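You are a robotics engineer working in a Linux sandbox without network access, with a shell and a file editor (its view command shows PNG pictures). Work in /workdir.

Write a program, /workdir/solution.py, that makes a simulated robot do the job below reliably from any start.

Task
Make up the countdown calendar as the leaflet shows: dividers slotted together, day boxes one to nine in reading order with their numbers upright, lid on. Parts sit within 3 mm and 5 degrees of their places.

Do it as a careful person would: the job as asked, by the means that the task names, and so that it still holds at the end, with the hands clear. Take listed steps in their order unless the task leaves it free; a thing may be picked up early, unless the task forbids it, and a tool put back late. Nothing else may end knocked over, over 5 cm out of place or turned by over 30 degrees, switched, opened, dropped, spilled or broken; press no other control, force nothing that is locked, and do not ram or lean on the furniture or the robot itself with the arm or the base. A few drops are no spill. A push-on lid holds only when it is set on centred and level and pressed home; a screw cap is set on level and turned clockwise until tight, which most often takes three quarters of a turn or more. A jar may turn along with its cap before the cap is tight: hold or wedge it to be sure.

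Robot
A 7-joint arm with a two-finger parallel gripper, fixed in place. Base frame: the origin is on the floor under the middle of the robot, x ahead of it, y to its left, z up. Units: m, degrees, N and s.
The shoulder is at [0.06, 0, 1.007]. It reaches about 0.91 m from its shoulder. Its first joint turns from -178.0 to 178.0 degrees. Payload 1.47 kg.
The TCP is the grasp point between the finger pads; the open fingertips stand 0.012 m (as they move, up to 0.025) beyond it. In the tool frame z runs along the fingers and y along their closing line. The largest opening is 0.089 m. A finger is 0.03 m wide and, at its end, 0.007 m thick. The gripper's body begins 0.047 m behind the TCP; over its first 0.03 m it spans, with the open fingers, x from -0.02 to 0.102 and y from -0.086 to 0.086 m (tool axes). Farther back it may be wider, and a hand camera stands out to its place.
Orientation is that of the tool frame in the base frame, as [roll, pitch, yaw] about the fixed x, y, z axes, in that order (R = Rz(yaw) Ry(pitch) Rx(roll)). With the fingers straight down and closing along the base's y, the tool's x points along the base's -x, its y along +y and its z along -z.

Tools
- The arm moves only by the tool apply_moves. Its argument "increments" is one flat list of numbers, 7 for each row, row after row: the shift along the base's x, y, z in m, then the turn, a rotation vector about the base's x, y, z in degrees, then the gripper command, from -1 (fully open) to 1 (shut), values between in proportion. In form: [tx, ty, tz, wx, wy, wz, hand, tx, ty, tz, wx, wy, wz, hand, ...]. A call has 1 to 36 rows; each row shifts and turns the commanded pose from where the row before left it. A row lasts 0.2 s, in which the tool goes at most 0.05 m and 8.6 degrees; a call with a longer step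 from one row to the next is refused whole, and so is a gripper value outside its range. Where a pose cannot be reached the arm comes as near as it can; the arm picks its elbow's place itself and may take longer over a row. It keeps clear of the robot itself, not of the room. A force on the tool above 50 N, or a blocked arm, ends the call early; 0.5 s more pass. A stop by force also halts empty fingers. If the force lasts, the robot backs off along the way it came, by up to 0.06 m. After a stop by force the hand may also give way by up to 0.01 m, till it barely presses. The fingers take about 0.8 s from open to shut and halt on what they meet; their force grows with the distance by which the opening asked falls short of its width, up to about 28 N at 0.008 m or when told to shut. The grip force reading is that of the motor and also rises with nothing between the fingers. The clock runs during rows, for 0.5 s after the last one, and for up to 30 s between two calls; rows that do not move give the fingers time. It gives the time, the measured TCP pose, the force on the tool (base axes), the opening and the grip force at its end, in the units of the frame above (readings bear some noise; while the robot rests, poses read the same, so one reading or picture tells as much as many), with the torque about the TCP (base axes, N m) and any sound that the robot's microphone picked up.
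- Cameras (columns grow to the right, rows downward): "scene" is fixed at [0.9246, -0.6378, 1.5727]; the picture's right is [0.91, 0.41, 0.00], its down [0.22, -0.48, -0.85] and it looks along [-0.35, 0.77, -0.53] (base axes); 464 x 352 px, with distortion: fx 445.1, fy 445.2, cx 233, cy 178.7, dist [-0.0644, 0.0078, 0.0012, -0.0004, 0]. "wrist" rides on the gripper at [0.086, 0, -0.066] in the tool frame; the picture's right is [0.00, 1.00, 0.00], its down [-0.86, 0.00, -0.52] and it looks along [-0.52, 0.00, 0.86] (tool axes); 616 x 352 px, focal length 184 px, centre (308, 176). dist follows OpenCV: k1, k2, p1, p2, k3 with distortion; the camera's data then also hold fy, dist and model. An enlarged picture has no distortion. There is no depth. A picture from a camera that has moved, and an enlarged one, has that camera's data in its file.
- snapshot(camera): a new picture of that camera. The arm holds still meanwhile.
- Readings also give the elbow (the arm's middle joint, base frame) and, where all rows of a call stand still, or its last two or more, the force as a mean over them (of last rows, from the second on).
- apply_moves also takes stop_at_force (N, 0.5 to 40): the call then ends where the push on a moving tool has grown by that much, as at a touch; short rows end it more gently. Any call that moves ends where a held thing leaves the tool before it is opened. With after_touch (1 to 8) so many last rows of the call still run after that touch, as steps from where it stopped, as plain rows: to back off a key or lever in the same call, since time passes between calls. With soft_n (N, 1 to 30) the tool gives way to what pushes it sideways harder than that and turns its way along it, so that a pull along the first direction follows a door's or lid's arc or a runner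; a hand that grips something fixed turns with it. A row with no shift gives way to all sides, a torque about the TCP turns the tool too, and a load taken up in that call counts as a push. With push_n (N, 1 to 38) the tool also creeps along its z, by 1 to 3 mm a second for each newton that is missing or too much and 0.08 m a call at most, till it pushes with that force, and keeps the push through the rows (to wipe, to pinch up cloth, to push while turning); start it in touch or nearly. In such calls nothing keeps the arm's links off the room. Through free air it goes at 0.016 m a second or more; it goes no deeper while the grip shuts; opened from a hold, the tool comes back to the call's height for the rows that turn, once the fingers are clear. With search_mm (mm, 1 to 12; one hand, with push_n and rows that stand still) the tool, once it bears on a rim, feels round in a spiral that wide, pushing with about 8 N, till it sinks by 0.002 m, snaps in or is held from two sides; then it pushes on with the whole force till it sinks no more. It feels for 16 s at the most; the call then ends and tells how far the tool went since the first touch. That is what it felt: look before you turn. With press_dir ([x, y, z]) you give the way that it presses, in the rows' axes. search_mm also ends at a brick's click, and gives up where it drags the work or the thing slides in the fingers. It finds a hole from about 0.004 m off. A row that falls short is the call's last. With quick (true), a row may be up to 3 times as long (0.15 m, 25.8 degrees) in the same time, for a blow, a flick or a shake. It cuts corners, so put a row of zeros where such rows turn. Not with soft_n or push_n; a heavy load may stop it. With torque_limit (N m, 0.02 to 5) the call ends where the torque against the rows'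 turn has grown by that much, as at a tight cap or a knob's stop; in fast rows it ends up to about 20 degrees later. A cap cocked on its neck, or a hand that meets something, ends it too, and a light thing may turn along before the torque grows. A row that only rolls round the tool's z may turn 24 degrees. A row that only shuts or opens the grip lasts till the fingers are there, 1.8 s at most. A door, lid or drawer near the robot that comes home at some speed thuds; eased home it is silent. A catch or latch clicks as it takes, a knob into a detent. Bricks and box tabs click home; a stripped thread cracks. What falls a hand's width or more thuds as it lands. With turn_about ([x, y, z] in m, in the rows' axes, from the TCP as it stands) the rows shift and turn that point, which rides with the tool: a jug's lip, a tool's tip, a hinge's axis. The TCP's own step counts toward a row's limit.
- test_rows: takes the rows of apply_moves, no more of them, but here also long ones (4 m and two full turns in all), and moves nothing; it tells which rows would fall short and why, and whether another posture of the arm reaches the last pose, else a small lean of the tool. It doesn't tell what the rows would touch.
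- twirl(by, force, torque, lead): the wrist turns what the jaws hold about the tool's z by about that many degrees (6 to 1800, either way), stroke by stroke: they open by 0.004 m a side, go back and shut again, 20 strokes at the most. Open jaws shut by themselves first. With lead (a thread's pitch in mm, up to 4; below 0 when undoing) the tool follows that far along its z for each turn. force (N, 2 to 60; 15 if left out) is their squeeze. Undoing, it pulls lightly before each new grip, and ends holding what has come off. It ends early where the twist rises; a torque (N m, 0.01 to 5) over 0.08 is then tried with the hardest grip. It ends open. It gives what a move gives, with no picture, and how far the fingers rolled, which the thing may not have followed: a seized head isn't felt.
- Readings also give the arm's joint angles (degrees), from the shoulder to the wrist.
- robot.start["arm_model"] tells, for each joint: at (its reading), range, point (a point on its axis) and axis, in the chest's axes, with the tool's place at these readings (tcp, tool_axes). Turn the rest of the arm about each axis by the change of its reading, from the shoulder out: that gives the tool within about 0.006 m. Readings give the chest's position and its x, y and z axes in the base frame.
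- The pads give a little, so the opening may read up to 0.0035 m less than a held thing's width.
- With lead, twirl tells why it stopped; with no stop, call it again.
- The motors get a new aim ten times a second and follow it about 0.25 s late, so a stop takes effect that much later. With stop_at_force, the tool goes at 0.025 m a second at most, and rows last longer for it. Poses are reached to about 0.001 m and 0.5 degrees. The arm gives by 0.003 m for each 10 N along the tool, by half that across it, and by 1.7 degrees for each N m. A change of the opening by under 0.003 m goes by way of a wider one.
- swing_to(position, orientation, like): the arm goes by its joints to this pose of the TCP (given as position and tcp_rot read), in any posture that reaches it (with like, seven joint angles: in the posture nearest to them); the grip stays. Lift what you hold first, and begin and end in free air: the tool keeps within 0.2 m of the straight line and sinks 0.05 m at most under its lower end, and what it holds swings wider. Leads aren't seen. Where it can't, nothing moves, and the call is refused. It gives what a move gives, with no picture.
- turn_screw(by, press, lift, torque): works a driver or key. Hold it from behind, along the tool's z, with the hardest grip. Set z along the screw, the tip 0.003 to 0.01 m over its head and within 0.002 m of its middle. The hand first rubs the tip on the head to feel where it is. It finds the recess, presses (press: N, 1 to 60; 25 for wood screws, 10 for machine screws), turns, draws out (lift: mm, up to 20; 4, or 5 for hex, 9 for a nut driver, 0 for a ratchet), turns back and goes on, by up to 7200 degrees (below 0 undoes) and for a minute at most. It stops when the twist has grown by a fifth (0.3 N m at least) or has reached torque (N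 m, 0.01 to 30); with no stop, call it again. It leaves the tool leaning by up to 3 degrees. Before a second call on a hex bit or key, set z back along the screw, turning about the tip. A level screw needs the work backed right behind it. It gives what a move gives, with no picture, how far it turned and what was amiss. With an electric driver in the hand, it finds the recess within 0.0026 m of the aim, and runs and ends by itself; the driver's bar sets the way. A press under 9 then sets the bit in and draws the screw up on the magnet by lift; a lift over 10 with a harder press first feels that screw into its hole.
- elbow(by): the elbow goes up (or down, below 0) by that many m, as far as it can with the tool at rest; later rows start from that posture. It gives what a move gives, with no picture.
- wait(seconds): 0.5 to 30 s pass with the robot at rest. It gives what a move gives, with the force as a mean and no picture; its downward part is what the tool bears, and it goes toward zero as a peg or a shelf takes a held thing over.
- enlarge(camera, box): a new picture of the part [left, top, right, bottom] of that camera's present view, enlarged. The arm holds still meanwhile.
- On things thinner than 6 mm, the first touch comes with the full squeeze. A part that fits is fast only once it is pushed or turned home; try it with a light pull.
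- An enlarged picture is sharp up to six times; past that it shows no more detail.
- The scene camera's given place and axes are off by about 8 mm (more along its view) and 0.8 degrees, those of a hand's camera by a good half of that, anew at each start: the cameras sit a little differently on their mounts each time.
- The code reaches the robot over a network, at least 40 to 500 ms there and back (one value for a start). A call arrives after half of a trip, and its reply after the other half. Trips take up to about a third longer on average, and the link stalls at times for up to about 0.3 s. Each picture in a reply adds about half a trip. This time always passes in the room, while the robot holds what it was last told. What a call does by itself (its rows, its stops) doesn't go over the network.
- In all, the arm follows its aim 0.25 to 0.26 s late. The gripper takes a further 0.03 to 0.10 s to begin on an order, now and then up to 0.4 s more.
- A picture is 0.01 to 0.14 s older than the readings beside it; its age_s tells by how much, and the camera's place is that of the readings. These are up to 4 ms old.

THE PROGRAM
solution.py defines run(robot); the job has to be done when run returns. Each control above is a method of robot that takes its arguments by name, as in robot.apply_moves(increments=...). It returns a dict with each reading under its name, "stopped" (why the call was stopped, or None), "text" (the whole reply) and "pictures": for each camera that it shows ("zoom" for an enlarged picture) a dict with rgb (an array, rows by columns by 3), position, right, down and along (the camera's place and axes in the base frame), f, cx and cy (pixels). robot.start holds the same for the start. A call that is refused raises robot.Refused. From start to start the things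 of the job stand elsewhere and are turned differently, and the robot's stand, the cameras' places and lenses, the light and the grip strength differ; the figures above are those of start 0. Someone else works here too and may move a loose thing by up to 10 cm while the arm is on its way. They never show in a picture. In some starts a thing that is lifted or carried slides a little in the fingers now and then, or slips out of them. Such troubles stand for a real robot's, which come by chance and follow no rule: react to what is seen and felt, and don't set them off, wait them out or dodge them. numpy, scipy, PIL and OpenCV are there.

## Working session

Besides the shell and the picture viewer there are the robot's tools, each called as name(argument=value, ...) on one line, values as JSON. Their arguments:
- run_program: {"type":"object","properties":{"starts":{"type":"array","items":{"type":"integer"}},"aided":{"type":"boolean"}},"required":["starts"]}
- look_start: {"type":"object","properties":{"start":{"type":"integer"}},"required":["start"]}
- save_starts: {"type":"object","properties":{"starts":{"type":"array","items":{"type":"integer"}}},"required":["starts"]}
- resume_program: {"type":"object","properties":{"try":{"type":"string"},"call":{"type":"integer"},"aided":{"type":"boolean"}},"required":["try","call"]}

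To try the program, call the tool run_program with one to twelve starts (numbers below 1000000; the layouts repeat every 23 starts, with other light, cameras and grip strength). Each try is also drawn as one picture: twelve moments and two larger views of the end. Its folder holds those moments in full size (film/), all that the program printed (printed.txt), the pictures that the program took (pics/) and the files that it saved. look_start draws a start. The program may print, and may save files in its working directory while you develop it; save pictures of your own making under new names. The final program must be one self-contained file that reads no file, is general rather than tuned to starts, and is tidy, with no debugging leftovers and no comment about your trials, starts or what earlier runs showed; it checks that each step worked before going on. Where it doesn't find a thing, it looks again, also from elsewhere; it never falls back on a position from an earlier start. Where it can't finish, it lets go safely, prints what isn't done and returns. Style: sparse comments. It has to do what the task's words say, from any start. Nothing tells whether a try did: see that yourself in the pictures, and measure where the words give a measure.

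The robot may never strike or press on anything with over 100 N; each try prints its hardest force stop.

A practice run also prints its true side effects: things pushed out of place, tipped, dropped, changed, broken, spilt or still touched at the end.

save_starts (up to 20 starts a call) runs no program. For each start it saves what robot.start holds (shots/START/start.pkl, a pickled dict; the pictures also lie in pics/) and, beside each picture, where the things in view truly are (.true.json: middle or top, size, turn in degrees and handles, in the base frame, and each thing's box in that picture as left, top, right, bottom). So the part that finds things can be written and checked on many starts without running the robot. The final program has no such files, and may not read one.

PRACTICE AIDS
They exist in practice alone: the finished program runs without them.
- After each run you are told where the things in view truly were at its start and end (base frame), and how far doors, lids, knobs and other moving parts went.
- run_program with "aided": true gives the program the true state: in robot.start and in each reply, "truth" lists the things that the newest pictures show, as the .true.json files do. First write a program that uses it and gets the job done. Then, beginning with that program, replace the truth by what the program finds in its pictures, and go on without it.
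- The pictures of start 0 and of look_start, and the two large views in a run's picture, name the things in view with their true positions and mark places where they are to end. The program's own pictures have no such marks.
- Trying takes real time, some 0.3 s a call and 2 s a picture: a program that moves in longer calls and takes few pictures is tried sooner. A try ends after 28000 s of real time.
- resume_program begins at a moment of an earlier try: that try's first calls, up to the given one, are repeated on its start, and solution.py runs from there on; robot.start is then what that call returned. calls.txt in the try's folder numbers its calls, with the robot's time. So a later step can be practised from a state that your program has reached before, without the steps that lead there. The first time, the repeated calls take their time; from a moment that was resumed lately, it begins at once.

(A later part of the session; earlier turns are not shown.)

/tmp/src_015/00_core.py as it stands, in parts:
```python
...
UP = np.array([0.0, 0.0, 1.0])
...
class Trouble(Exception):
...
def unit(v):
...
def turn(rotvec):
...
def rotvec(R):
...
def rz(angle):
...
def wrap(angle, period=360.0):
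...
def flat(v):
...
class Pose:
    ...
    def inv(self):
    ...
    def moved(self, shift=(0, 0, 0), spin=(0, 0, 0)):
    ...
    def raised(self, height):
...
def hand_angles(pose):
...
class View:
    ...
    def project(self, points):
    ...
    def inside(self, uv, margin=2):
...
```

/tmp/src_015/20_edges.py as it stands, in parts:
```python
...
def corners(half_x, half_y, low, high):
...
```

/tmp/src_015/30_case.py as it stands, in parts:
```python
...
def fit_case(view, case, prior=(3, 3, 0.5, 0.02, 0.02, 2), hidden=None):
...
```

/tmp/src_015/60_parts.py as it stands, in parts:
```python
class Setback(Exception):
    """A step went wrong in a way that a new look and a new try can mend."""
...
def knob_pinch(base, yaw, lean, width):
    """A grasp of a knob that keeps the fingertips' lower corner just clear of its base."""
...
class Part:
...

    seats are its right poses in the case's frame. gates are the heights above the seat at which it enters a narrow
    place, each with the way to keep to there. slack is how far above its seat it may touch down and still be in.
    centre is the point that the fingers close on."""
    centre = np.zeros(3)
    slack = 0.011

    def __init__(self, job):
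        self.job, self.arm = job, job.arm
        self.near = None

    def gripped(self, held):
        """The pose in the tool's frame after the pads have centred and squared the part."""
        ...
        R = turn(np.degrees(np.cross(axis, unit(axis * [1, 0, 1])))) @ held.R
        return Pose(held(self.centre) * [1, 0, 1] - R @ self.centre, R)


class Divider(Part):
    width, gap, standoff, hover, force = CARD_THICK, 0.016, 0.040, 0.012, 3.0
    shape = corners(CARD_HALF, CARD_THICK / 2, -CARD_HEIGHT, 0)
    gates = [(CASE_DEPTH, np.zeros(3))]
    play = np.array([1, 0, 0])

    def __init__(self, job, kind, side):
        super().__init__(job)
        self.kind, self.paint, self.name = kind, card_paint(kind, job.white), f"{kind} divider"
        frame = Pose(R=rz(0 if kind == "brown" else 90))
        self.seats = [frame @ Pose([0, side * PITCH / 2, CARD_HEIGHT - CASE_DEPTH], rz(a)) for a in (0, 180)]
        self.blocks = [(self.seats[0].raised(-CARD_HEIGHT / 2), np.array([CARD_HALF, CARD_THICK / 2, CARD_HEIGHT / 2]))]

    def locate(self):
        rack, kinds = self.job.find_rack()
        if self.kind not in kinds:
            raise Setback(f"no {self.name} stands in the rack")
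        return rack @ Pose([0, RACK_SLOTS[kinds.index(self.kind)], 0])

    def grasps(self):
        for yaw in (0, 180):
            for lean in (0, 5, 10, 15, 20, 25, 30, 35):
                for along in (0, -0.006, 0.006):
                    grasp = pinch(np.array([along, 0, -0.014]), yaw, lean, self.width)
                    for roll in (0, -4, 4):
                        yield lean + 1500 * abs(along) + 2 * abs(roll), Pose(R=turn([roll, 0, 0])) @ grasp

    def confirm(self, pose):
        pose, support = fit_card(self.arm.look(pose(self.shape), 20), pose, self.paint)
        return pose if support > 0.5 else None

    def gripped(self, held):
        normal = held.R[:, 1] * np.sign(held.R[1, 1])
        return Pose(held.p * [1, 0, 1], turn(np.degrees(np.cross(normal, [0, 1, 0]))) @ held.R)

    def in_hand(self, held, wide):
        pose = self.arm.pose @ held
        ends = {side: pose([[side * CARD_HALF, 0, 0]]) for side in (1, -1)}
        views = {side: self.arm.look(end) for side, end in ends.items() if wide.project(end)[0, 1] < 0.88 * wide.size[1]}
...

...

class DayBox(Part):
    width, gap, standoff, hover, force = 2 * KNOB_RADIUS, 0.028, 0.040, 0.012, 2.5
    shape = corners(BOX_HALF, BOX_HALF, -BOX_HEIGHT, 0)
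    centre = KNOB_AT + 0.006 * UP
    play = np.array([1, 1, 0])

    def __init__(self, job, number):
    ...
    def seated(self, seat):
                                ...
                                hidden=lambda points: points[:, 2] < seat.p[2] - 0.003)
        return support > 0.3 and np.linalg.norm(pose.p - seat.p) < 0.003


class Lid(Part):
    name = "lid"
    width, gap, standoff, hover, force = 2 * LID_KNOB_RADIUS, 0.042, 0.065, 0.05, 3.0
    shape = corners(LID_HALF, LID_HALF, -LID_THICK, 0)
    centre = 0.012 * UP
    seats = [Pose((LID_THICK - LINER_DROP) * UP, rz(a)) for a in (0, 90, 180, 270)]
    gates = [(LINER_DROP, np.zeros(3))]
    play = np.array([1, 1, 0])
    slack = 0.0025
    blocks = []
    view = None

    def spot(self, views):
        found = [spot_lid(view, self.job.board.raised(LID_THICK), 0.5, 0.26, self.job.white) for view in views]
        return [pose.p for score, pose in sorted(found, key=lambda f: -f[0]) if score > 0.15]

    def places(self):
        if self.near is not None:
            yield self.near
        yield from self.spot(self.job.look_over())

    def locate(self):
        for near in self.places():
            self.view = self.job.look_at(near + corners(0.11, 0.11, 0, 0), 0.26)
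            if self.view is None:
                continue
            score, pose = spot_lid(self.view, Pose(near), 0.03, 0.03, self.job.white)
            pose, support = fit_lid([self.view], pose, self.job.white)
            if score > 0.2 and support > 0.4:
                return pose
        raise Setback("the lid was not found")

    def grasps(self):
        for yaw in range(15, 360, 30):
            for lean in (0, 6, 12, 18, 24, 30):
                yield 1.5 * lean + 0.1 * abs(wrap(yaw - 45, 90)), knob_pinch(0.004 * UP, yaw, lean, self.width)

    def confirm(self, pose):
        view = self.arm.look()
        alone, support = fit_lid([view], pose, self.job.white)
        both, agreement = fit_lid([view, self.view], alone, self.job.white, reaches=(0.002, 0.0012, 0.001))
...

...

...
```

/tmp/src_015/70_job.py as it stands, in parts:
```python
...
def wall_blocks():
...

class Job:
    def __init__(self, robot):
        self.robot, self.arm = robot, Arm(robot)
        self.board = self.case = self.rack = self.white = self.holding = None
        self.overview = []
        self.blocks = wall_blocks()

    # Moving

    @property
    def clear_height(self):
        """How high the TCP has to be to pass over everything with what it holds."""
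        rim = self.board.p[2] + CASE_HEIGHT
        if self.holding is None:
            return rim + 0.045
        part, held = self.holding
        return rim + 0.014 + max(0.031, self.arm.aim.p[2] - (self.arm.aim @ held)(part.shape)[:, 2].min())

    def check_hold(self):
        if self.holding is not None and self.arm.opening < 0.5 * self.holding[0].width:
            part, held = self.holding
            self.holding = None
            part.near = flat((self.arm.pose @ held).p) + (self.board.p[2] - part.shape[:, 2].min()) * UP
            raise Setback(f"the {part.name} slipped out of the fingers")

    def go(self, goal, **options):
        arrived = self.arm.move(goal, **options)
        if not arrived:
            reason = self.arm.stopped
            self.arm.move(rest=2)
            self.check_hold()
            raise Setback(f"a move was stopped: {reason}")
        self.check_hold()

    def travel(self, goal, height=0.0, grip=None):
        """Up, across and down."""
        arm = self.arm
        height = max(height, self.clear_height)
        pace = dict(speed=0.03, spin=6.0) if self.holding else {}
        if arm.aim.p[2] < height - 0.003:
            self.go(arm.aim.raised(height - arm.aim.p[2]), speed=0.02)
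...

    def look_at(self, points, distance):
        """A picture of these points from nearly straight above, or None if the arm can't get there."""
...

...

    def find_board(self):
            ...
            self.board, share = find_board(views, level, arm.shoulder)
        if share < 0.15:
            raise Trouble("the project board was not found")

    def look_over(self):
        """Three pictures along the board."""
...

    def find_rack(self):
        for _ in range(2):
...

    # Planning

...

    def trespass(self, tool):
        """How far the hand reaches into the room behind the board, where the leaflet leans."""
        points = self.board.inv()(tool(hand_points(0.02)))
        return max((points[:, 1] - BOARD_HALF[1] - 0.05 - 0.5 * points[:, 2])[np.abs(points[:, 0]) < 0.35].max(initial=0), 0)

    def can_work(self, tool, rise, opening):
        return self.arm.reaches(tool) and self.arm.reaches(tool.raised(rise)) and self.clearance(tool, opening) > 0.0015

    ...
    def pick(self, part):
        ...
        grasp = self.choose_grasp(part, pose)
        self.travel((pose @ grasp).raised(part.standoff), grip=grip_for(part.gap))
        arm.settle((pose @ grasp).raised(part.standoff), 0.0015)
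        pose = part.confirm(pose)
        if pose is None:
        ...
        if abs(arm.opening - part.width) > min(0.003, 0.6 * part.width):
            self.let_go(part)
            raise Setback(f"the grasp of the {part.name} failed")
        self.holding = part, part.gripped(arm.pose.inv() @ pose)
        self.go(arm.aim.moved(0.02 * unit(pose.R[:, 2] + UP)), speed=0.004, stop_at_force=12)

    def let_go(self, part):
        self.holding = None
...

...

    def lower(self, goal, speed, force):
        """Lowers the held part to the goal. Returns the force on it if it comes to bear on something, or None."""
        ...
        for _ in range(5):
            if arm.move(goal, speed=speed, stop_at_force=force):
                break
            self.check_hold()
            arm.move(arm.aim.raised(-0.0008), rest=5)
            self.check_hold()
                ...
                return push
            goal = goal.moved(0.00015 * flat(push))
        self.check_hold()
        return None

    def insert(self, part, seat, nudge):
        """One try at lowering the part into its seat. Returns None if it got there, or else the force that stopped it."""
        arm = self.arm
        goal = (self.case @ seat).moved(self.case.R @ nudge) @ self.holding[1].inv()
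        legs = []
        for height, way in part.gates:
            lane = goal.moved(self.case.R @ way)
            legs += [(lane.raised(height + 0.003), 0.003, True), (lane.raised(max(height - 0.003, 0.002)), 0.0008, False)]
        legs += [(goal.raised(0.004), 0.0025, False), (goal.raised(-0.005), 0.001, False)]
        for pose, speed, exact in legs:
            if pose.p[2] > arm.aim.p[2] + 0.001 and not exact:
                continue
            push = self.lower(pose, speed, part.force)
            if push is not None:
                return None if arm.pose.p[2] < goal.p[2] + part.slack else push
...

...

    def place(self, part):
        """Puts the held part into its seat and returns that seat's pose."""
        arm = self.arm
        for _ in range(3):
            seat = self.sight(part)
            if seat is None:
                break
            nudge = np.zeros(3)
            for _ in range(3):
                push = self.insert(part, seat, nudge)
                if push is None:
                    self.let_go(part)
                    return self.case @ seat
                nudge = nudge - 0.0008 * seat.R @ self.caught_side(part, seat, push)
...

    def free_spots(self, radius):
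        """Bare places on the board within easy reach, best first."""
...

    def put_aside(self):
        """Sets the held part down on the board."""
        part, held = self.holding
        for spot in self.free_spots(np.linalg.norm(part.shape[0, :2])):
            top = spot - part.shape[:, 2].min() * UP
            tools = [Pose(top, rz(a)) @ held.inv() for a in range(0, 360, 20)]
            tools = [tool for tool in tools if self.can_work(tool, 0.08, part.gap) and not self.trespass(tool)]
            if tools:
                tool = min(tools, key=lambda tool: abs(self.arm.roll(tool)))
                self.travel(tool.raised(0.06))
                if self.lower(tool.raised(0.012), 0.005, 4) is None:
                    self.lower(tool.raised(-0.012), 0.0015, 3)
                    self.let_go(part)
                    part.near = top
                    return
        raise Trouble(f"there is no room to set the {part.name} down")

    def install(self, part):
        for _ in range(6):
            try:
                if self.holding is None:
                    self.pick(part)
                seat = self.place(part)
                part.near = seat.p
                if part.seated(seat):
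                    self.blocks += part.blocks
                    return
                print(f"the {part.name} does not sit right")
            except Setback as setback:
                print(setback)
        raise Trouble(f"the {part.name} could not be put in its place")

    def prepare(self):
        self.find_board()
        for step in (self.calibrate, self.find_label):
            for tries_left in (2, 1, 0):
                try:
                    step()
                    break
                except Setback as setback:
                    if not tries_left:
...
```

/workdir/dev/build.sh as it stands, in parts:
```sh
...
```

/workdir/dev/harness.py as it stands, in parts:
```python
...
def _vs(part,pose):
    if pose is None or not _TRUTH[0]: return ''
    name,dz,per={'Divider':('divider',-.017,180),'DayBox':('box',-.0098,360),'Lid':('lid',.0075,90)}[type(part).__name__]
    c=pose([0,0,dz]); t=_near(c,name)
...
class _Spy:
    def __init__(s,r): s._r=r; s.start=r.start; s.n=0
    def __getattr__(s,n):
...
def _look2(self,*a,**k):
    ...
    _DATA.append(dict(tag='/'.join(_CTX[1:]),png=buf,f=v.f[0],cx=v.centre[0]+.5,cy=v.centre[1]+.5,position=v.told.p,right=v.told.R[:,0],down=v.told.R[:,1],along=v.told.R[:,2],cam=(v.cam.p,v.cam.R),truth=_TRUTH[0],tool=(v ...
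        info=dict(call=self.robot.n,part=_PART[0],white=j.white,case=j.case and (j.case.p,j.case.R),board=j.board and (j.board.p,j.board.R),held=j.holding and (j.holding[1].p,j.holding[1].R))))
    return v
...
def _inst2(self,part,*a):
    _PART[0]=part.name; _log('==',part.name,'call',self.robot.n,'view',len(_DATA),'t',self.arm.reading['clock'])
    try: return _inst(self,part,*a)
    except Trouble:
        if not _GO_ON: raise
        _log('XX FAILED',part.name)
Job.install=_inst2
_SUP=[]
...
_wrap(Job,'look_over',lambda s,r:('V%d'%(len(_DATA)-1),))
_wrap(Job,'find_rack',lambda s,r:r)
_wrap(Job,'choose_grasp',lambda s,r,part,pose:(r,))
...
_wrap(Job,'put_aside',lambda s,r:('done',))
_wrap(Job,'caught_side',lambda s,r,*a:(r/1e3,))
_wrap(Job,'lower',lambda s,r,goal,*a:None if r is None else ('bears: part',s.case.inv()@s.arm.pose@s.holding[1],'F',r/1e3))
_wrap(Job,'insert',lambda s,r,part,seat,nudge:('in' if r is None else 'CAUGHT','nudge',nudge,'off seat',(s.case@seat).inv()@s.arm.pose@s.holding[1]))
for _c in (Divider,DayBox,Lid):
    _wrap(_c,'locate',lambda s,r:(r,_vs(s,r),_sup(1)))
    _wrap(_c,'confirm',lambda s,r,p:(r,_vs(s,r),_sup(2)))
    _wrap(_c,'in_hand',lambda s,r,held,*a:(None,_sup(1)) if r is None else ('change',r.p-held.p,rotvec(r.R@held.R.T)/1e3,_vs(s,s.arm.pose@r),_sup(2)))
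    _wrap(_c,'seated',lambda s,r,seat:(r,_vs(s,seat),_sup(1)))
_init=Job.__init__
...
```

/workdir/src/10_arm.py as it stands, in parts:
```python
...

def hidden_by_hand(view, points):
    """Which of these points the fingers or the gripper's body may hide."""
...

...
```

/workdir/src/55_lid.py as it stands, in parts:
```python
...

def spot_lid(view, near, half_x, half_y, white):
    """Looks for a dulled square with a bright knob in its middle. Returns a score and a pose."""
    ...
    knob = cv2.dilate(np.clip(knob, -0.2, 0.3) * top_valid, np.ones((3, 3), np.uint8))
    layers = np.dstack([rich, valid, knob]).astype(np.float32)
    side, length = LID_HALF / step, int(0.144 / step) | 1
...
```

```bash
cd /workdir && python3 - <<'E'
s=open('src/60_parts.py').read()

s=s.replace('''    seats are its right poses in the case's frame. gates are the heights above the seat at which it enters a narrow
    place, each with the way to keep to there. slack is how far above its seat it may touch down and still be in.
    centre is the point that the fingers close on."""
    centre = np.zeros(3)
    slack = 0.011
''','''    seats are its right poses in the case's frame. gates are the heights above the seat at which it enters a narrow
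    place, each with the way to keep to there. play tells in which directions it can be caught at a gate, and by how
    much it is shifted then. centre is the point that the fingers close on."""
    centre = np.zeros(3)
''')
s=s.replace('''        return Pose(held(self.centre) * [1, 0, 1] - R @ self.centre, R)

''','''        return Pose(held(self.centre) * [1, 0, 1] - R @ self.centre, R)

    def vantage(self, pose, grasp):
        """Where the hand takes a last look before it grasps."""
        return (pose @ grasp).raised(self.standoff)

    def in_hand(self, held):
        return held

    def thread(self, seat):
        """Lowers the part through its gates. Returns None if it got home, or else the force that stopped it."""
        job, arm = self.job, self.arm
        goal = job.case @ seat @ job.held.inv()
        legs = []
        for height, way in self.gates:
            lane = goal.moved(job.case.R @ way)
            legs += [(lane.raised(height + 0.003), 0.003, True), (lane.raised(max(height - 0.003, 0.002)), 0.0008, False)]
        legs += [(goal.raised(0.004), 0.0025, False), (goal.raised(-0.005), 0.001, False)]
        for pose, speed, exact in legs:
            if pose.p[2] > arm.aim.p[2] + 0.001 and not exact:
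                continue
            push = job.lower(pose, speed, self.force)
            if push is not None:
                # The part may have slid down between the pads, so it can be home while the hand is still high.
                return None if arm.pose.p[2] < goal.p[2] + 0.011 else push
            if exact:
                arm.settle(pose)
        return None

    def caught_side(self, seat, push):
        """The side or corner at which the part bears, in its own frame."""
        job, arm = self.job, self.arm
        depth = (arm.pose @ job.held)(self.shape)[:, 2].min() - arm.pose.p[2]
        torque = arm.torque() - np.cross(depth * UP, push)
        side = (job.case @ seat).inv()(arm.pose.p + np.cross(UP, torque) / push[2]) * (self.play > 0)
        return np.where(np.abs(side) > 0.45 * np.abs(side).max(), np.sign(side), 0)

    def insert(self, seat):
        for _ in range(3):
            push = self.thread(seat)
            if push is None:
                return True
            self.job.held = self.job.held @ Pose(self.play * self.caught_side(seat, push))
            self.job.go(self.arm.aim.raised(0.004), speed=0.002)
        return False

    def parking_places(self):
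        for spot in self.job.free_spots(np.linalg.norm(self.shape[0, :2])):
            yield [Pose(spot - self.shape[:, 2].min() * UP, rz(a)) for a in range(0, 360, 20)]

''',1)

s=s.replace('''    play = np.array([1, 0, 0])
''','''    play = np.array([0.0012, 0, 0])
''')
a=s.index("    def locate(self):\n        rack, kinds")
b=s.index("    def grasps(self):\n        for yaw in (0, 180)")
s=s[:a]+'''    def locate(self):
        rack, kinds = self.job.find_rack({self.kind, "grey"})
        if self.kind not in kinds:
            raise Setback(f"no {self.name} stands in the rack")
        return rack @ Pose([0, RACK_SLOTS[kinds.index(self.kind)], 0])

'''+s[b:]
a=s.index("    def confirm(self, pose):\n        pose, support = fit_card")
b=s.index("class DayBox")
s=s[:a]+'''    def vantage(self, pose, grasp):
        """The camera stays over the divider, so that it doesn't see an end face."""
        tool = super().vantage(pose, grasp)
        along = pose.inv()((tool @ self.arm.mount).p)[0]
        return tool.moved((np.clip(along, -0.058, 0.058) - along) * pose.R[:, 0])

    def confirm(self, pose):
        view = self.arm.look(pose(self.shape), 20)
        pose, support = fit_card(view, pose, self.paint)
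        ends = [card_end(view, pose, side, 0.0015, self.paint).weight[0] for side in (1, -1)]
        self.home = pose
        return pose if support > 0.5 and min(ends) > 0.5 else None

    def gripped(self, held):
        normal = held.R[:, 1] * np.sign(held.R[1, 1])
        return Pose(held.p * [1, 0, 1], turn(np.degrees(np.cross(normal, [0, 1, 0]))) @ held.R)

    def parking_places(self):
        yield [self.home]

    def seated(self, seat):
        return abs(self.job.feel(seat, 5)) < 0.0018


'''+s[b:]
s=s.replace('''    centre = KNOB_AT + 0.006 * UP
    play = np.array([1, 1, 0])
''','''    centre = KNOB_AT + 0.006 * UP
    play = np.array([0.0008, 0.0008, 0])
''')
s=s.replace('''    def in_hand(self, held, wide):
        tool = self.arm.pose
        view = self.arm.look((tool''','''    def in_hand(self, held):
        tool = self.arm.pose
        view = self.arm.look((tool''')
s=s.replace("return support > 0.3 and np.linalg.norm(pose.p - seat.p) < 0.003","return support > 0.25 and np.linalg.norm(pose.p - seat.p) < 0.003")
s=s[:s.index("class Lid(Part)")]+'''class Lid(Part):
    name = "lid"
    width, gap, standoff, hover, force = 2 * LID_KNOB_RADIUS, 0.042, 0.065, 0.05, 2.5
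    shape = corners(LID_HALF, LID_HALF, -LID_THICK, 0)
    centre = 0.014 * UP
    seats = [Pose((LID_THICK - LINER_DROP) * UP, rz(a)) for a in (0, 90, 180, 270)]
    blocks = []
    view = None

    def on_case(self, point):
        return np.abs(self.job.case.inv()(point)[:2]).max() < RIM_OUT

    def spot(self, views):
        job = self.job
        found = [spot_lid(view, job.board.raised(LID_THICK), 0.5, 0.26, job.white, job.case) for view in views]
        return [pose.p for score, pose in sorted(found, key=lambda f: -f[0]) if score > 0.15]

    def places(self):
        if self.near is not None:
            yield self.near
        yield from self.spot(self.job.look_over())
        yield self.job.case.p

    def locate(self):
        job = self.job
        for near in self.places():
            near = flat(near) + (job.case if self.on_case(near) else job.board.raised(LID_THICK)).p[2] * UP
            self.view = job.look_at(near + corners(0.11, 0.11, 0, 0), 0.26)
            if self.view is None:
                continue
            score, pose = spot_lid(self.view, Pose(near), 0.04, 0.04, job.white)
            pose = self.measure([self.view], pose)
            if score > 0.2 and pose is not None:
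                return pose
        raise Setback("the lid was not found")

    def measure(self, views, pose):
        pose, knob, edges = fit_lid(views, pose, self.job.white)
        if knob > 0.6 and edges > 0.4:
            return pose
        # The edges of a lid that lies askew on the case don't stand out from the rim.
        return Pose(pose.p, self.job.case.R) if knob > 0.6 and self.on_case(pose.p) else None

    def grasps(self):
        for yaw in range(45, 360, 90):
            for lean in (0, 6, 12, 18, 24, 30, 36):
                yield 1.5 * lean, knob_pinch(0.006 * UP, yaw, lean, self.width)

    def confirm(self, pose):
        return self.measure([self.arm.look(), self.view], pose)

    def insert(self, seat):
        """Dips one corner into the case, slides it into the case's corner and lays the lid down."""
        job, arm = self.job, self.arm
        goal = job.case @ seat
        low = unit(flat((goal @ job.held.inv()).R[:, 1]))
        dip = 2.5 * np.cross(UP, low)
        start = goal.moved(-0.005 * low, dip).raised(LINER_DROP) @ job.held.inv()
        if job.lower(start.raised(0.014), 0.004, self.force) is not None:
            return False
        arm.settle(start.raised(0.014))
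        if job.lower(start.raised(-0.004), 0.0008, self.force) is None:
            return False
        touch = arm.pose.p[2] - start.p[2]
        arm.settle(start.raised(touch + 0.0013), 0.0005)
        for shift in (0.0084, -0.0012):
            job.go(arm.aim.moved(shift * low), speed=0.001, rest=1)
        level = goal.moved(0.0022 * low).raised(touch) @ job.held.inv()
        if job.lower(level.raised(0.003), 0.0005, self.force) is None:
            job.lower(level.raised(-0.004), 0.0008, self.force)
        return arm.pose.p[2] < level.p[2] + 0.002

    def seated(self, seat):
        return abs(self.job.feel(seat.raised(LID_KNOB_HEIGHT), 12)) < 0.0018
'''
open('src/60_parts.py','w').write(s)

s=open('src/55_lid.py').read()
s=s.replace("def spot_lid(view, near, half_x, half_y, white):","def spot_lid(view, near, half_x, half_y, white, avoid=None):")
s=s.replace('''    layers = np.dstack([rich, valid, knob])''','''    if avoid is not None:
        knob[np.abs(avoid.inv()(plan.points)[..., :2]).max(-1) < RIM_OUT + 0.04] = -1
    layers = np.dstack([rich, valid, knob])''')
open('src/55_lid.py','w').write(s)

s=open('src/70_job.py').read()
a=s.index("class Job:"); b=s.index("    def look_at(self")
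s=s[:a]+'''class Job:
    def __init__(self, robot):
        self.robot, self.arm = robot, Arm(robot)
        self.board = self.case = self.rack = self.white = None
        self.part = self.held = None
        self.overview = []
        self.blocks = wall_blocks()

    # Moving

    @property
    def clear_height(self):
        """How high the TCP has to be to pass over everything with what it holds."""
        rim = self.board.p[2] + CASE_HEIGHT
        if self.held is None:
            return rim + 0.045
        return rim + 0.019 + max(0.026, self.arm.aim.p[2] - (self.arm.aim @ self.held)(self.part.shape)[:, 2].min())

    def check_hold(self):
        if self.held is not None and self.arm.opening < 0.5 * self.part.width:
            part, below = self.part, flat((self.arm.pose @ self.held).p)
            self.held = None
            part.near = below + (self.board.p[2] - part.shape[:, 2].min()) * UP
            raise Setback(f"the {part.name} slipped out of the fingers")

    def try_go(self, goal, **options):
        arm = self.arm
        for _ in range(2):
            arrived = arm.move(goal, **options)
            if arrived or "left the tool" not in arm.stopped:
                break
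            arm.move(rest=3)
            self.check_hold()
        self.check_hold()
        return arrived

    def go(self, goal, **options):
        if not self.try_go(goal, **options):
            raise Setback(f"a move was stopped: {self.arm.stopped}")

    def unwind(self, goal):
        """Brings the arm into a posture from which it can reach the goal, high over the board's front."""
        arm = self.arm
        flange = flat(arm.shoulder) + 0.4 * arm.outward(goal.p) + (self.board.p[2] + 0.26 + arm.WRIST_BACK) * UP
        self.try_go(arm.aim.raised(max(flange[2] - arm.WRIST_BACK - arm.aim.p[2], 0)), speed=0.02)
        self.try_go(Pose(flange + arm.WRIST_BACK * arm.aim.R[:, 2], arm.aim.R), speed=0.02, rest=1)
        try:
            arm.swing(Pose(flange + arm.WRIST_BACK * goal.R[:, 2], goal.R))
        except self.robot.Refused as refusal:
            raise Setback(refusal)
        self.check_hold()

    def travel(self, goal, height=0.0, grip=None):
        """Up, across and down."""
        arm = self.arm
        height = max(height, self.clear_height)
        pace = dict(grip=grip, rest=1) if self.held is None else dict(speed=0.03, spin=6.0, rest=1)
        if arm.aim.p[2] < height - 0.003:
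            self.go(arm.aim.raised(height - arm.aim.p[2]), speed=0.02)
        above = goal.raised(max(height - goal.p[2], 0))
        if not self.try_go(above, **pace):
            self.unwind(above)
            self.go(above, **pace)
        arm.raise_elbow()
        if goal.p[2] < height - 0.001:
            self.go(goal, speed=0.005, stop_at_force=6)

'''+s[b:]
s=s.replace('''        if share < 0.15:
            raise Trouble("the project board was not found")
''','''        if share < 0.15:
            raise Trouble("the project board was not found")
''')
a=s.index("    def find_rack(self)"); b=s.index("    # Planning")
s=s[:a]+'''    def find_rack(self, expected):
        for _ in range(4):
            if self.rack is None:
                _, self.rack = max((spot_rack(view, self.board, self.white, self.case) for view in self.overview),
                                   key=lambda f: f[0])
            view = self.look_at(self.rack(corners(0.09, 0.085, 0, 0)), 0.22)
            if view is not None:
                _, near = spot_rack(view, self.board, self.white, self.case)
                self.rack, kinds, worth = fit_rack(view, near, self.white, expected)
                if worth > 0.5 and view.inside(view.project(self.rack(corners(0.082, 0.062, 0, 0)))).all():
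                    return self.rack, kinds
                if worth > 0.5:
                    continue
            self.rack = None
            self.look_over()
        raise Setback("the rack with the dividers was not found")

'''+s[b:]
a=s.index("    def trespass(self"); b=s.index("    def can_work")
s=s[:a]+'''    def trespass(self, tool):
        """How far the hand reaches past the board's ends, or into the room behind it where the leaflet leans."""
        x, y, z = self.board.inv()(tool(HAND)).T
        behind = (y - BOARD_HALF[1] - 0.05 - 0.5 * z)[np.abs(x) < 0.35]
        return max(behind.max(initial=0), np.abs(x).max() - BOARD_HALF[0] - 0.19)

'''+s[b:]
s=s.replace('''        self.travel((pose @ grasp).raised(part.standoff), grip=grip_for(part.gap))
        arm.settle((pose @ grasp).raised(part.standoff), 0.0015)
''','''        vantage = part.vantage(pose, grasp)
        self.travel(vantage, grip=grip_for(part.gap))
        arm.settle(vantage, 0.0015)
''')
s=s.replace('''            self.let_go(part)
            raise Setback(f"the grasp of the {part.name} failed")
        self.holding = part, part.gripped(arm.pose.inv() @ pose)
''','''            self.let_go()
            raise Setback(f"the grasp of the {part.name} failed")
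        self.part, self.held = part, part.gripped(arm.pose.inv() @ pose)
''')
a=s.index("    def let_go(self"); b=s.index("    def lower(self")
s=s[:a]+'''    def let_go(self):
        self.held = None
        self.arm.move(grip=grip_for(self.arm.opening + 0.007), rest=2)
        self.try_go(self.arm.aim.raised(0.012), speed=0.004)
        self.try_go(self.arm.aim.raised(0.035), speed=0.02, rest=1)

    def sight(self, part):
        """Hovers over the part's seat and measures the case and the part in the hand. Returns the seat."""
        arm = self.arm
        for _ in range(4):
            seat = self.seat_for(part, self.held)
            if seat is None:
                return None
            hover = (self.case @ seat @ self.held.inv()).raised(part.hover - seat.p[2] - part.shape[:, 2].min())
            if np.linalg.norm(flat(hover.p - arm.aim.p)) > 0.01:
                self.travel(hover, hover.p[2])
            self.go(hover, speed=0.01, rest=1)
            case, support = fit_case(arm.look(), self.case)
            if support < 0.4:
                self.find_case()
                continue
            self.case = case
            held = part.in_hand(self.held)
            self.go(None, rest=1)
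            if held is None:
                return None
            self.held = held
            if self.seat_for(part, held) is seat:
                return seat
        return None

'''+s[b:]
s=s.replace('''            if arm.move(goal, speed=speed, stop_at_force=force):
                break
            self.check_hold()
''','''            if self.try_go(goal, speed=speed, stop_at_force=force):
                return None
            if arm.stopped == arm.FELL_SHORT:
                raise Setback(arm.stopped)
''')
s=s.replace('''            goal = goal.moved(0.00015 * flat(push))
        self.check_hold()
        return None
''','''            goal = goal.moved(0.00015 * flat(push))
        return None

    def feel(self, top, force):
        """Presses the shut fingertips on the origin of a level frame. Returns how much higher they come to rest."""
        arm = self.arm
        tools = [top @ knob_pinch(np.zeros(3), yaw, lean, 0) for lean in (0, 8, 16, 24, 32) for yaw in (0, 90, 180, 270)]
        tools = [tool for tool in tools if arm.reaches(tool) and arm.reaches(tool.raised(0.07))]
        if not tools:
            raise Setback("the case is out of reach")
        tool = min(tools, key=lambda tool: 20 * np.linalg.norm(hand_angles(tool)[1]) + abs(arm.roll(tool) - arm.present_roll))
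        self.travel(tool.raised(0.03), grip=SHUT)
        if self.lower(tool.raised(0.008), 0.004, force) is None:
            self.lower(tool.raised(-0.004 - 0.0003 * force), 0.0008, force)
        height = arm.pose.p[2] - tool.p[2]
        self.go(arm.aim.raised(0.02), speed=0.005)
        return height
''')
a=s.index("    def insert(self"); b=s.index("    def free_spots")
s=s[:a]+'''    def place(self, part):
        """Puts the held part into its seat and returns that seat's pose."""
        for _ in range(3):
            seat = self.sight(part)
            if seat is None:
                break
            if part.insert(seat):
                self.let_go()
                return self.case @ seat
        self.put_aside()
        raise Setback(f"the {part.name} has to be grasped anew")

'''+s[b:]
a=s.index("    def put_aside")
s=s[:a]+'''    def put_aside(self):
        part, held = self.part, self.held
        for poses in part.parking_places():
            tools = [pose @ held.inv() for pose in poses]
            tools = [tool for tool in tools if self.can_work(tool, 0.08, part.gap) and self.trespass(tool) < 0.01]
            if tools:
                tool = min(tools, key=lambda tool: abs(self.arm.roll(tool)))
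                self.travel(tool.raised(0.06))
                if self.lower(tool.raised(0.024), 0.005, 4) is None:
                    self.arm.settle(tool.raised(0.024))
                    self.lower(tool.raised(-0.012), 0.0015, 3)
                    part.near = (tool @ held).p
                    self.let_go()
                    return
        raise Trouble(f"there is no room to set the {part.name} down")

    def install(self, part):
        """Returns whether the part ends in its seat."""
        for _ in range(6):
            try:
                if self.held is None:
                    self.pick(part)
                seat = self.place(part)
                part.near = seat.p
                if part.seated(seat):
                    self.blocks += part.blocks
                    return True
                print(f"the {part.name} does not sit right")
            except Setback as setback:
                print(setback)
        if self.held is not None:
            self.put_aside()
        return False

    def prepare(self):
        self.find_board()
        self.arm.trespass = self.trespass
        for stage in (self.calibrate, self.find_label):
            for tries_left in (2, 1, 0):
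                try:
                    stage()
                    break
                except Setback as setback:
                    if not tries_left:
                        raise Trouble(setback)

    def withdraw(self):
        """Sets down whatever is still held, and lifts the hand clear."""
        arm = self.arm
        if self.held is not None:
            self.held = None
            arm.move(arm.aim.raised(self.board.p[2] - arm.aim.p[2]), speed=0.003, stop_at_force=3)
            self.let_go()
        if self.board is not None:
            arm.move(arm.aim.raised(max(self.board.p[2] + 0.24 - arm.aim.p[2], 0)), speed=0.02, rest=1)


def run(robot):
    job = Job(robot)
    missing = "everything"
    try:
        job.prepare()
        stages = [[Divider(job, kind, side) for side in (1, -1)] for kind in ("brown", "grey")]
        stages += [[DayBox(job, number) for number in range(1, 10)], [Lid(job)]]
        for parts in stages:
            for part in parts * 2:
                missing = ", ".join(p.name for stage in stages for p in stage if not p.done)
                part.done = part.done or job.install(part)
            if not all(part.done for part in parts):
                break
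        missing = ", ".join(p.name for stage in stages for p in stage if not p.done)
    except (Trouble, Setback, robot.Refused) as trouble:
        print(trouble)
    job.withdraw()
    print(f"Not done: {missing}." if missing else "The calendar is made up.")
'''
open('src/70_job.py','w').write(s)
s=open('src/60_parts.py').read()
s=s.replace("        self.near = None\n\n    def gripped","        self.near, self.done = None, False\n\n    def gripped",1)
s=s.replace('''        self.blocks = [(self.seats[0].raised(-CARD_HEIGHT / 2), np.array([CARD_HALF, CARD_THICK / 2, CARD_HEIGHT / 2]))]
''','''        self.blocks = [(self.seats[0].raised(-CARD_HEIGHT / 2), np.array([CARD_HALF, CARD_THICK / 2, CARD_HEIGHT / 2]))]
        self.home = None
''')
open('src/60_parts.py','w').write(s)
s=open('src/10_arm.py').read()
s=s.replace('''def hidden_by_hand(''','''HAND = hand_points(0.02)


def hidden_by_hand(''',1)
open('src/10_arm.py','w').write(s)
E
grep -n "holding" src/*.py dev/harness.py | cut -c1-120
```

```text
dev/harness.py:55:        info=dict(call=self.robot.n,part=_PART[0],white=j.white,case=j.case and (j.case.p,j.case.R),bo
dev/harness.py:81:_wrap(Job,'pick',lambda s,r,part:(s.holding[1].inv(),'open',s.arm.opening*1e3))
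dev/harness.py:85:_wrap(Job,'lower',lambda s,r,goal,*a:None if r is None else ('bears: part',s.case.inv()@s.arm.pose@s.h
dev/harness.py:86:_wrap(Job,'insert',lambda s,r,part,seat,nudge:('in' if r is None else 'CAUGHT','nudge',nudge,'off seat
```

```bash
cd /workdir && python3 - <<'E'
s=open('dev/harness.py').read()
s=s.replace("held=j.holding and (j.holding[1].p,j.holding[1].R)","held=j.held and (j.held.p,j.held.R)")
s=s.replace("s.holding[1].inv(),'open'","s.held.inv(),'open'")
a=s.index("_wrap(Job,'caught_side'"); b=s.index("for _c in")
s=s[:a]+'''_wrap(Part,'caught_side',lambda s,r,*a:(r/1e3,))
_wrap(Job,'lower',lambda s,r,goal,*a:None if r is None or s.held is None else ('bears: part',s.case.inv()@s.arm.pose@s.held,'F',r/1e3))
_wrap(Job,'feel',lambda s,r,*a:('%.1f'%(r*1e3),))
_wrap(Job,'unwind',lambda s,r,*a:('UNWOUND',s.arm.reading['joint angles']))
_wrap(Part,'thread',lambda s,r,seat:('in' if r is None else 'CAUGHT','off seat',(s.job.case@seat).inv()@s.arm.pose@s.job.held))
_wrap(Lid,'insert',lambda s,r,seat:('in' if r else 'CAUGHT','off seat',(s.job.case@seat).inv()@s.arm.pose@s.job.held))
_wrap(DayBox,'in_hand',lambda s,r,held,*a:(None,_sup(1)) if r is None else ('change',r.p-held.p,rotvec(r.R@held.R.T)/1e3,_vs(s,s.arm.pose@r),_sup(2)))
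_mv=Arm.move
def _mv2(self,*a,**k):
    r=_mv(self,*a,**k)
    if self.stopped==self.FELL_SHORT: _log('   !! short',self.robot.n,'/'.join(_CTX[1:]),self.pose,a[0] if a else None,self.reading['joint angles'])
    return r
Arm.move=_mv2
'''+s[b:]
s=s.replace("""    _wrap(_c,'in_hand',lambda s,r,held,*a:(None,_sup(1)) if r is None else ('change',r.p-held.p,rotvec(r.R@held.R.T)/1e3,_vs(s,s.arm.pose@r),_sup(2)))\n""","")
s=s.replace('''    try: return _inst(self,part,*a)
    except Trouble:
        if not _GO_ON: raise
        _log('XX FAILED',part.name)
''','''    r=_inst(self,part,*a)
    if not r: _log('XX FAILED',part.name)
    return r
''')
s=s.replace("'Lid':('lid',.0075,90)","'Lid':('lid',.0095,90)")
s=s.replace("_wrap(Job,'find_rack',lambda s,r:r)","_wrap(Job,'find_rack',lambda s,r,e:r)")
s=s.replace("def __init__(s,r): s._r=r; s.start=r.start; s.n=0","def __init__(s,r): s._r=r; s.start=r.start; s.n=0; s.Refused=r.Refused")
open('dev/harness.py','w').write(s)
E
cat > dev/t_rack2.py <<'E'
import sys;sys.path.insert(0,'dev')
from lib import *
import time
for run in sorted(glob.glob('runs/'+sys.argv[1])):
    V=[v for v in views(run) if v.info and 'divider' in str(v.info['part'])]
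    seen=set()
    for i,v in enumerate(V):
        kind=v.info['part'].split()[0]; w=v.info['white']; B=Pose(*v.info['board']); C=Pose(*v.info['case'])
        T=[t for t in v.truth if t['name'].endswith('divider') and np.linalg.norm(np.array(t['centre'])[:2]-C.p[:2])>0.08 and t['tilt']<5]
        if v.tag.endswith('find_rack') and (kind,len(T)) not in seen:
            seen.add((kind,len(T))); t0=time.time()
            _,near=spot_rack(v,B,w,C); rack,kinds,worth=fit_rack(v,near,w,{kind,'grey'})
            e=None
            if kind in kinds and T:
                p=rack@Pose([0,RACK_SLOTS[kinds.index(kind)],-0.017]); t=min(T,key=lambda t:np.linalg.norm(t['centre']-p.p)); e=np.r_[p.inv()(t['centre'])[:2]*1e3,wrap(p.yaw-t['yaw'],180)]
            ins=v.inside(v.project(rack(corners(0.082,0.062,0,0)))).all()
            print(run[5:],kind,len(T),'worth %.2f'%worth,''.join((k or '-')[0] for k in kinds),e,ins,end=' | ')
            if i+1<len(V) and V[i+1].tag.endswith('confirm') and e is not None:
                u=V[i+1]; P=card_paint(kind,w); q,sup=fit_card(u,p.raised(0.017),P)
                print('sup %.2f'%sup,np.array([card_end(u,q,s,0.0015,P).weight[0] for s in (1,-1)]),q.inv()(t['centre'])[:2]*1e3,end='')
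            print()
E
python3 dev/t_rack2.py '015_*'
```

```text
015_start0 brown 4 worth 3.75 gbgb [-0.62  0.01  0.  ] True | sup 0.92 [8. 8.] [-0.12 -0.43]
015_start0 brown 3 worth 3.10 g-gb [-0.72  0.13 -0.5 ] True | sup 0.88 [8. 8.] [-0.35 -0.07]
015_start0 grey 2 worth 2.09 g-g- [ 0.49 -0.55  0.  ] True | sup 0.98 [8. 8.] [ 0.44 -0.41]
015_start0 grey 1 worth 1.08 --g- [ 0.27 -0.43 -0.5 ] True | sup 0.99 [8. 8.] [ 0.07 -0.04]
015_start1 brown 4 worth 3.67 gbgb [ 0.45  0.16 -0.  ] True | sup 0.99 [8. 8.] [ 0.02 -0.29]
015_start1 brown 3 worth 3.01 g-gb [-0.76  0.56 -0.  ] True | sup 0.94 [8. 8.] [-0.69  0.38]
015_start1 grey 2 worth 2.08 g-g- [ 0.21 -0.27  0.5 ] True | sup 0.99 [8. 8.] [-0.21 -0.32]
015_start1 grey 1 worth 1.13 --g- [-0.27 -0.42 -0.5 ] True | sup 0.99 [8. 8.] [-0.37 -0.29]
015_start11 brown 4 worth 3.69 gbgb [ 0.36  0.25 -0.5 ] True | sup 0.89 [8. 8.] [ 0.47 -0.01]
015_start11 brown 3 worth 3.04 g-gb [ 0.23 -0.15 -0.  ] True | sup 0.92 [8. 8.] [-0.24  0.54]
015_start11 grey 2 worth 2.07 g-g- [ 0.52 -0.32 -0.  ] True | sup 0.97 [8. 8.] [2.15 0.19]
015_start11 grey 1 worth 1.03 --g- [-0.12  0.08 -0.  ] True | sup 0.98 [8. 8.] [0.34 0.3 ]
015_start12 brown 4 worth 3.79 gbgb [ 0.09 -0.2  -0.  ] True | sup 0.95 [4.9 8. ] [ 2.07 -0.08]
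015_start12 brown 3 worth 2.32 g-g- None True | 
015_start12 grey 3 worth 2.03 g-g- [-0.99  0.07  0.5 ] True | sup 0.98 [8. 8.] [1.87 0.12]
015_start12 grey 2 worth 0.43 ---g [ 401.71 -143.83  -85.  ] False | 
015_start16 brown 4 worth 3.66 gbgb [0.16 0.33 0.  ] True | sup 0.99 [8. 8.] [-0.01  0.38]
015_start16 brown 3 worth 2.93 g-gb [0.38 0.25 0.5 ] True | sup 0.99 [8. 8.] [-0.63  0.22]
015_start16 grey 2 worth 2.03 g-g- [-0.12  0.52  0.  ] True | sup 0.99 [8. 8.] [-0.69  0.08]
015_start16 grey 1 worth 1.08 --g- [-0.48 -0.1  -0.5 ] True | sup 1.00 [8. 8.] [-0.22  0.26]
015_start17 brown 4 worth 3.52 gbgb [ 0.38 -0.08 -0.  ] True | sup 0.96 [8. 8.] [0.73 0.23]
015_start17 brown 3 worth 2.87 g-gb [ 0.24  0.43 -0.  ] True | sup 0.99 [8. 8.] [0.71 0.47]
015_start17 grey 2 worth 2.01 g-g- [ 0.25  0.1  -0.5 ] True | sup 1.00 [8. 8.] [-0.    0.51]
015_start17 grey 1 worth 1.10 --g- [ 0.61  0.16 -0.5 ] True | 
015_start18 brown 4 worth 3.73 gbgb [-0.35  0.38 -0.  ] True | sup 0.93 [8. 8.] [-0.2   0.54]
015_start18 brown 3 worth 2.93 g-gb [ 0.34  0.28 -0.  ] True | sup 0.96 [8. 8.] [0.23 0.43]
015_start18 grey 2 worth 2.04 g-g- [-0.8   0.89 -0.  ] True | sup 0.98 [8. 8.] [0.8  0.43]
015_start18 grey 1 worth 1.21 --g- [ 0.39  0.3  -0.  ] True | sup 1.00 [8. 8.] [ 0.01 -0.35]
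015_start19 brown 4 worth 3.72 gbgb [-0.15  0.33  0.  ] True | sup 1.00 [8. 8.] [-0.67 -0.15]
015_start19 brown 3 worth 3.00 g-gb [0.55 0.24 0.  ] True | sup 0.97 [8. 8.] [-0.04  0.25]
015_start19 grey 2 worth 2.06 g-g- [-0.29 -0.85  0.  ] True | sup 1.00 [8. 8.] [-0.48  0.23]
015_start19 grey 1 worth 1.10 --g- [-0.26 -0.65  0.  ] True | sup 1.00 [8. 8.] [-0.39 -0.19]
015_start21 brown 4 worth 3.64 gbgb [ 0.4 -0.  -0. ] True | sup 0.94 [8. 8.] [0.14 0.43]
015_start21 brown 3 worth 2.75 g-gb [ 0.4 -0.5 -0. ] True | sup 0.94 [8. 8.] [0.98 0.36]
015_start21 grey 2 worth 2.02 g-g- [ 0.4 -0.  -0. ] True | sup 0.98 [8. 8.] [0.95 0.21]
015_start21 grey 1 worth 1.13 --g- [ 0.9 -1.  -0. ] True | sup 0.98 [8. 8.] [ 0.1  -0.07]
015_start22 brown 4 worth 3.39 gbgb [-0.75 -0.37 -0.  ] True | sup 0.91 [8. 8.] [-0.21  0.66]
015_start22 brown 3 worth 3.04 g-gb [ 0.22  0.83 -0.  ] True | sup 0.88 [8. 8.] [-0.1  0.9]
015_start22 grey 2 worth 2.03 g-g- [ 0.38 -0.35 -0.5 ] True | sup 0.97 [8. 8.] [-0.14  0.02]
015_start22 grey 1 worth 1.03 --g- [-0.11  0.39 -0.  ] True | sup 0.95 [8. 8.] [-0.5   0.21]
015_start5 brown 4 worth 2.60 gb-b [-24.1    0.47   0.  ] False | sup 0.91 [0.27 0.31] [-25.14  -0.28]
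015_start5 grey 4 worth 2.02 g-g- [0.48 0.25 0.  ] True | sup 0.99 [8. 8.] [ 0.36 -0.18]
015_start5 grey 3 worth 1.04 --g- [-0.25  0.21  0.  ] True | sup 0.99 [8. 8.] [-0.41 -0.33]
015_start8 brown 4 worth 3.45 gbgb [-0.87  1.17 -0.  ] True | sup 0.96 [8. 8.] [-0.47  0.22]
015_start8 brown 3 worth 2.74 g-gb [-0.3   0.81  0.5 ] True | sup 0.87 [8. 8.] [ 0.1  -0.21]
015_start8 grey 2 worth 2.16 g-g- [-0.37 -0.91 -0.  ] True | sup 0.98 [8. 8.] [-0.33 -0.23]
015_start8 grey 1 worth 0.96 --g- [-0.8   0.78 -0.  ] True | sup 0.90 [8. 8.] [ 1.04 -0.12]
```

```bash
cd /workdir && sh dev/build.sh && python3 -m pyflakes solution.py 2>/dev/null | head
```

```text
(no output)
```

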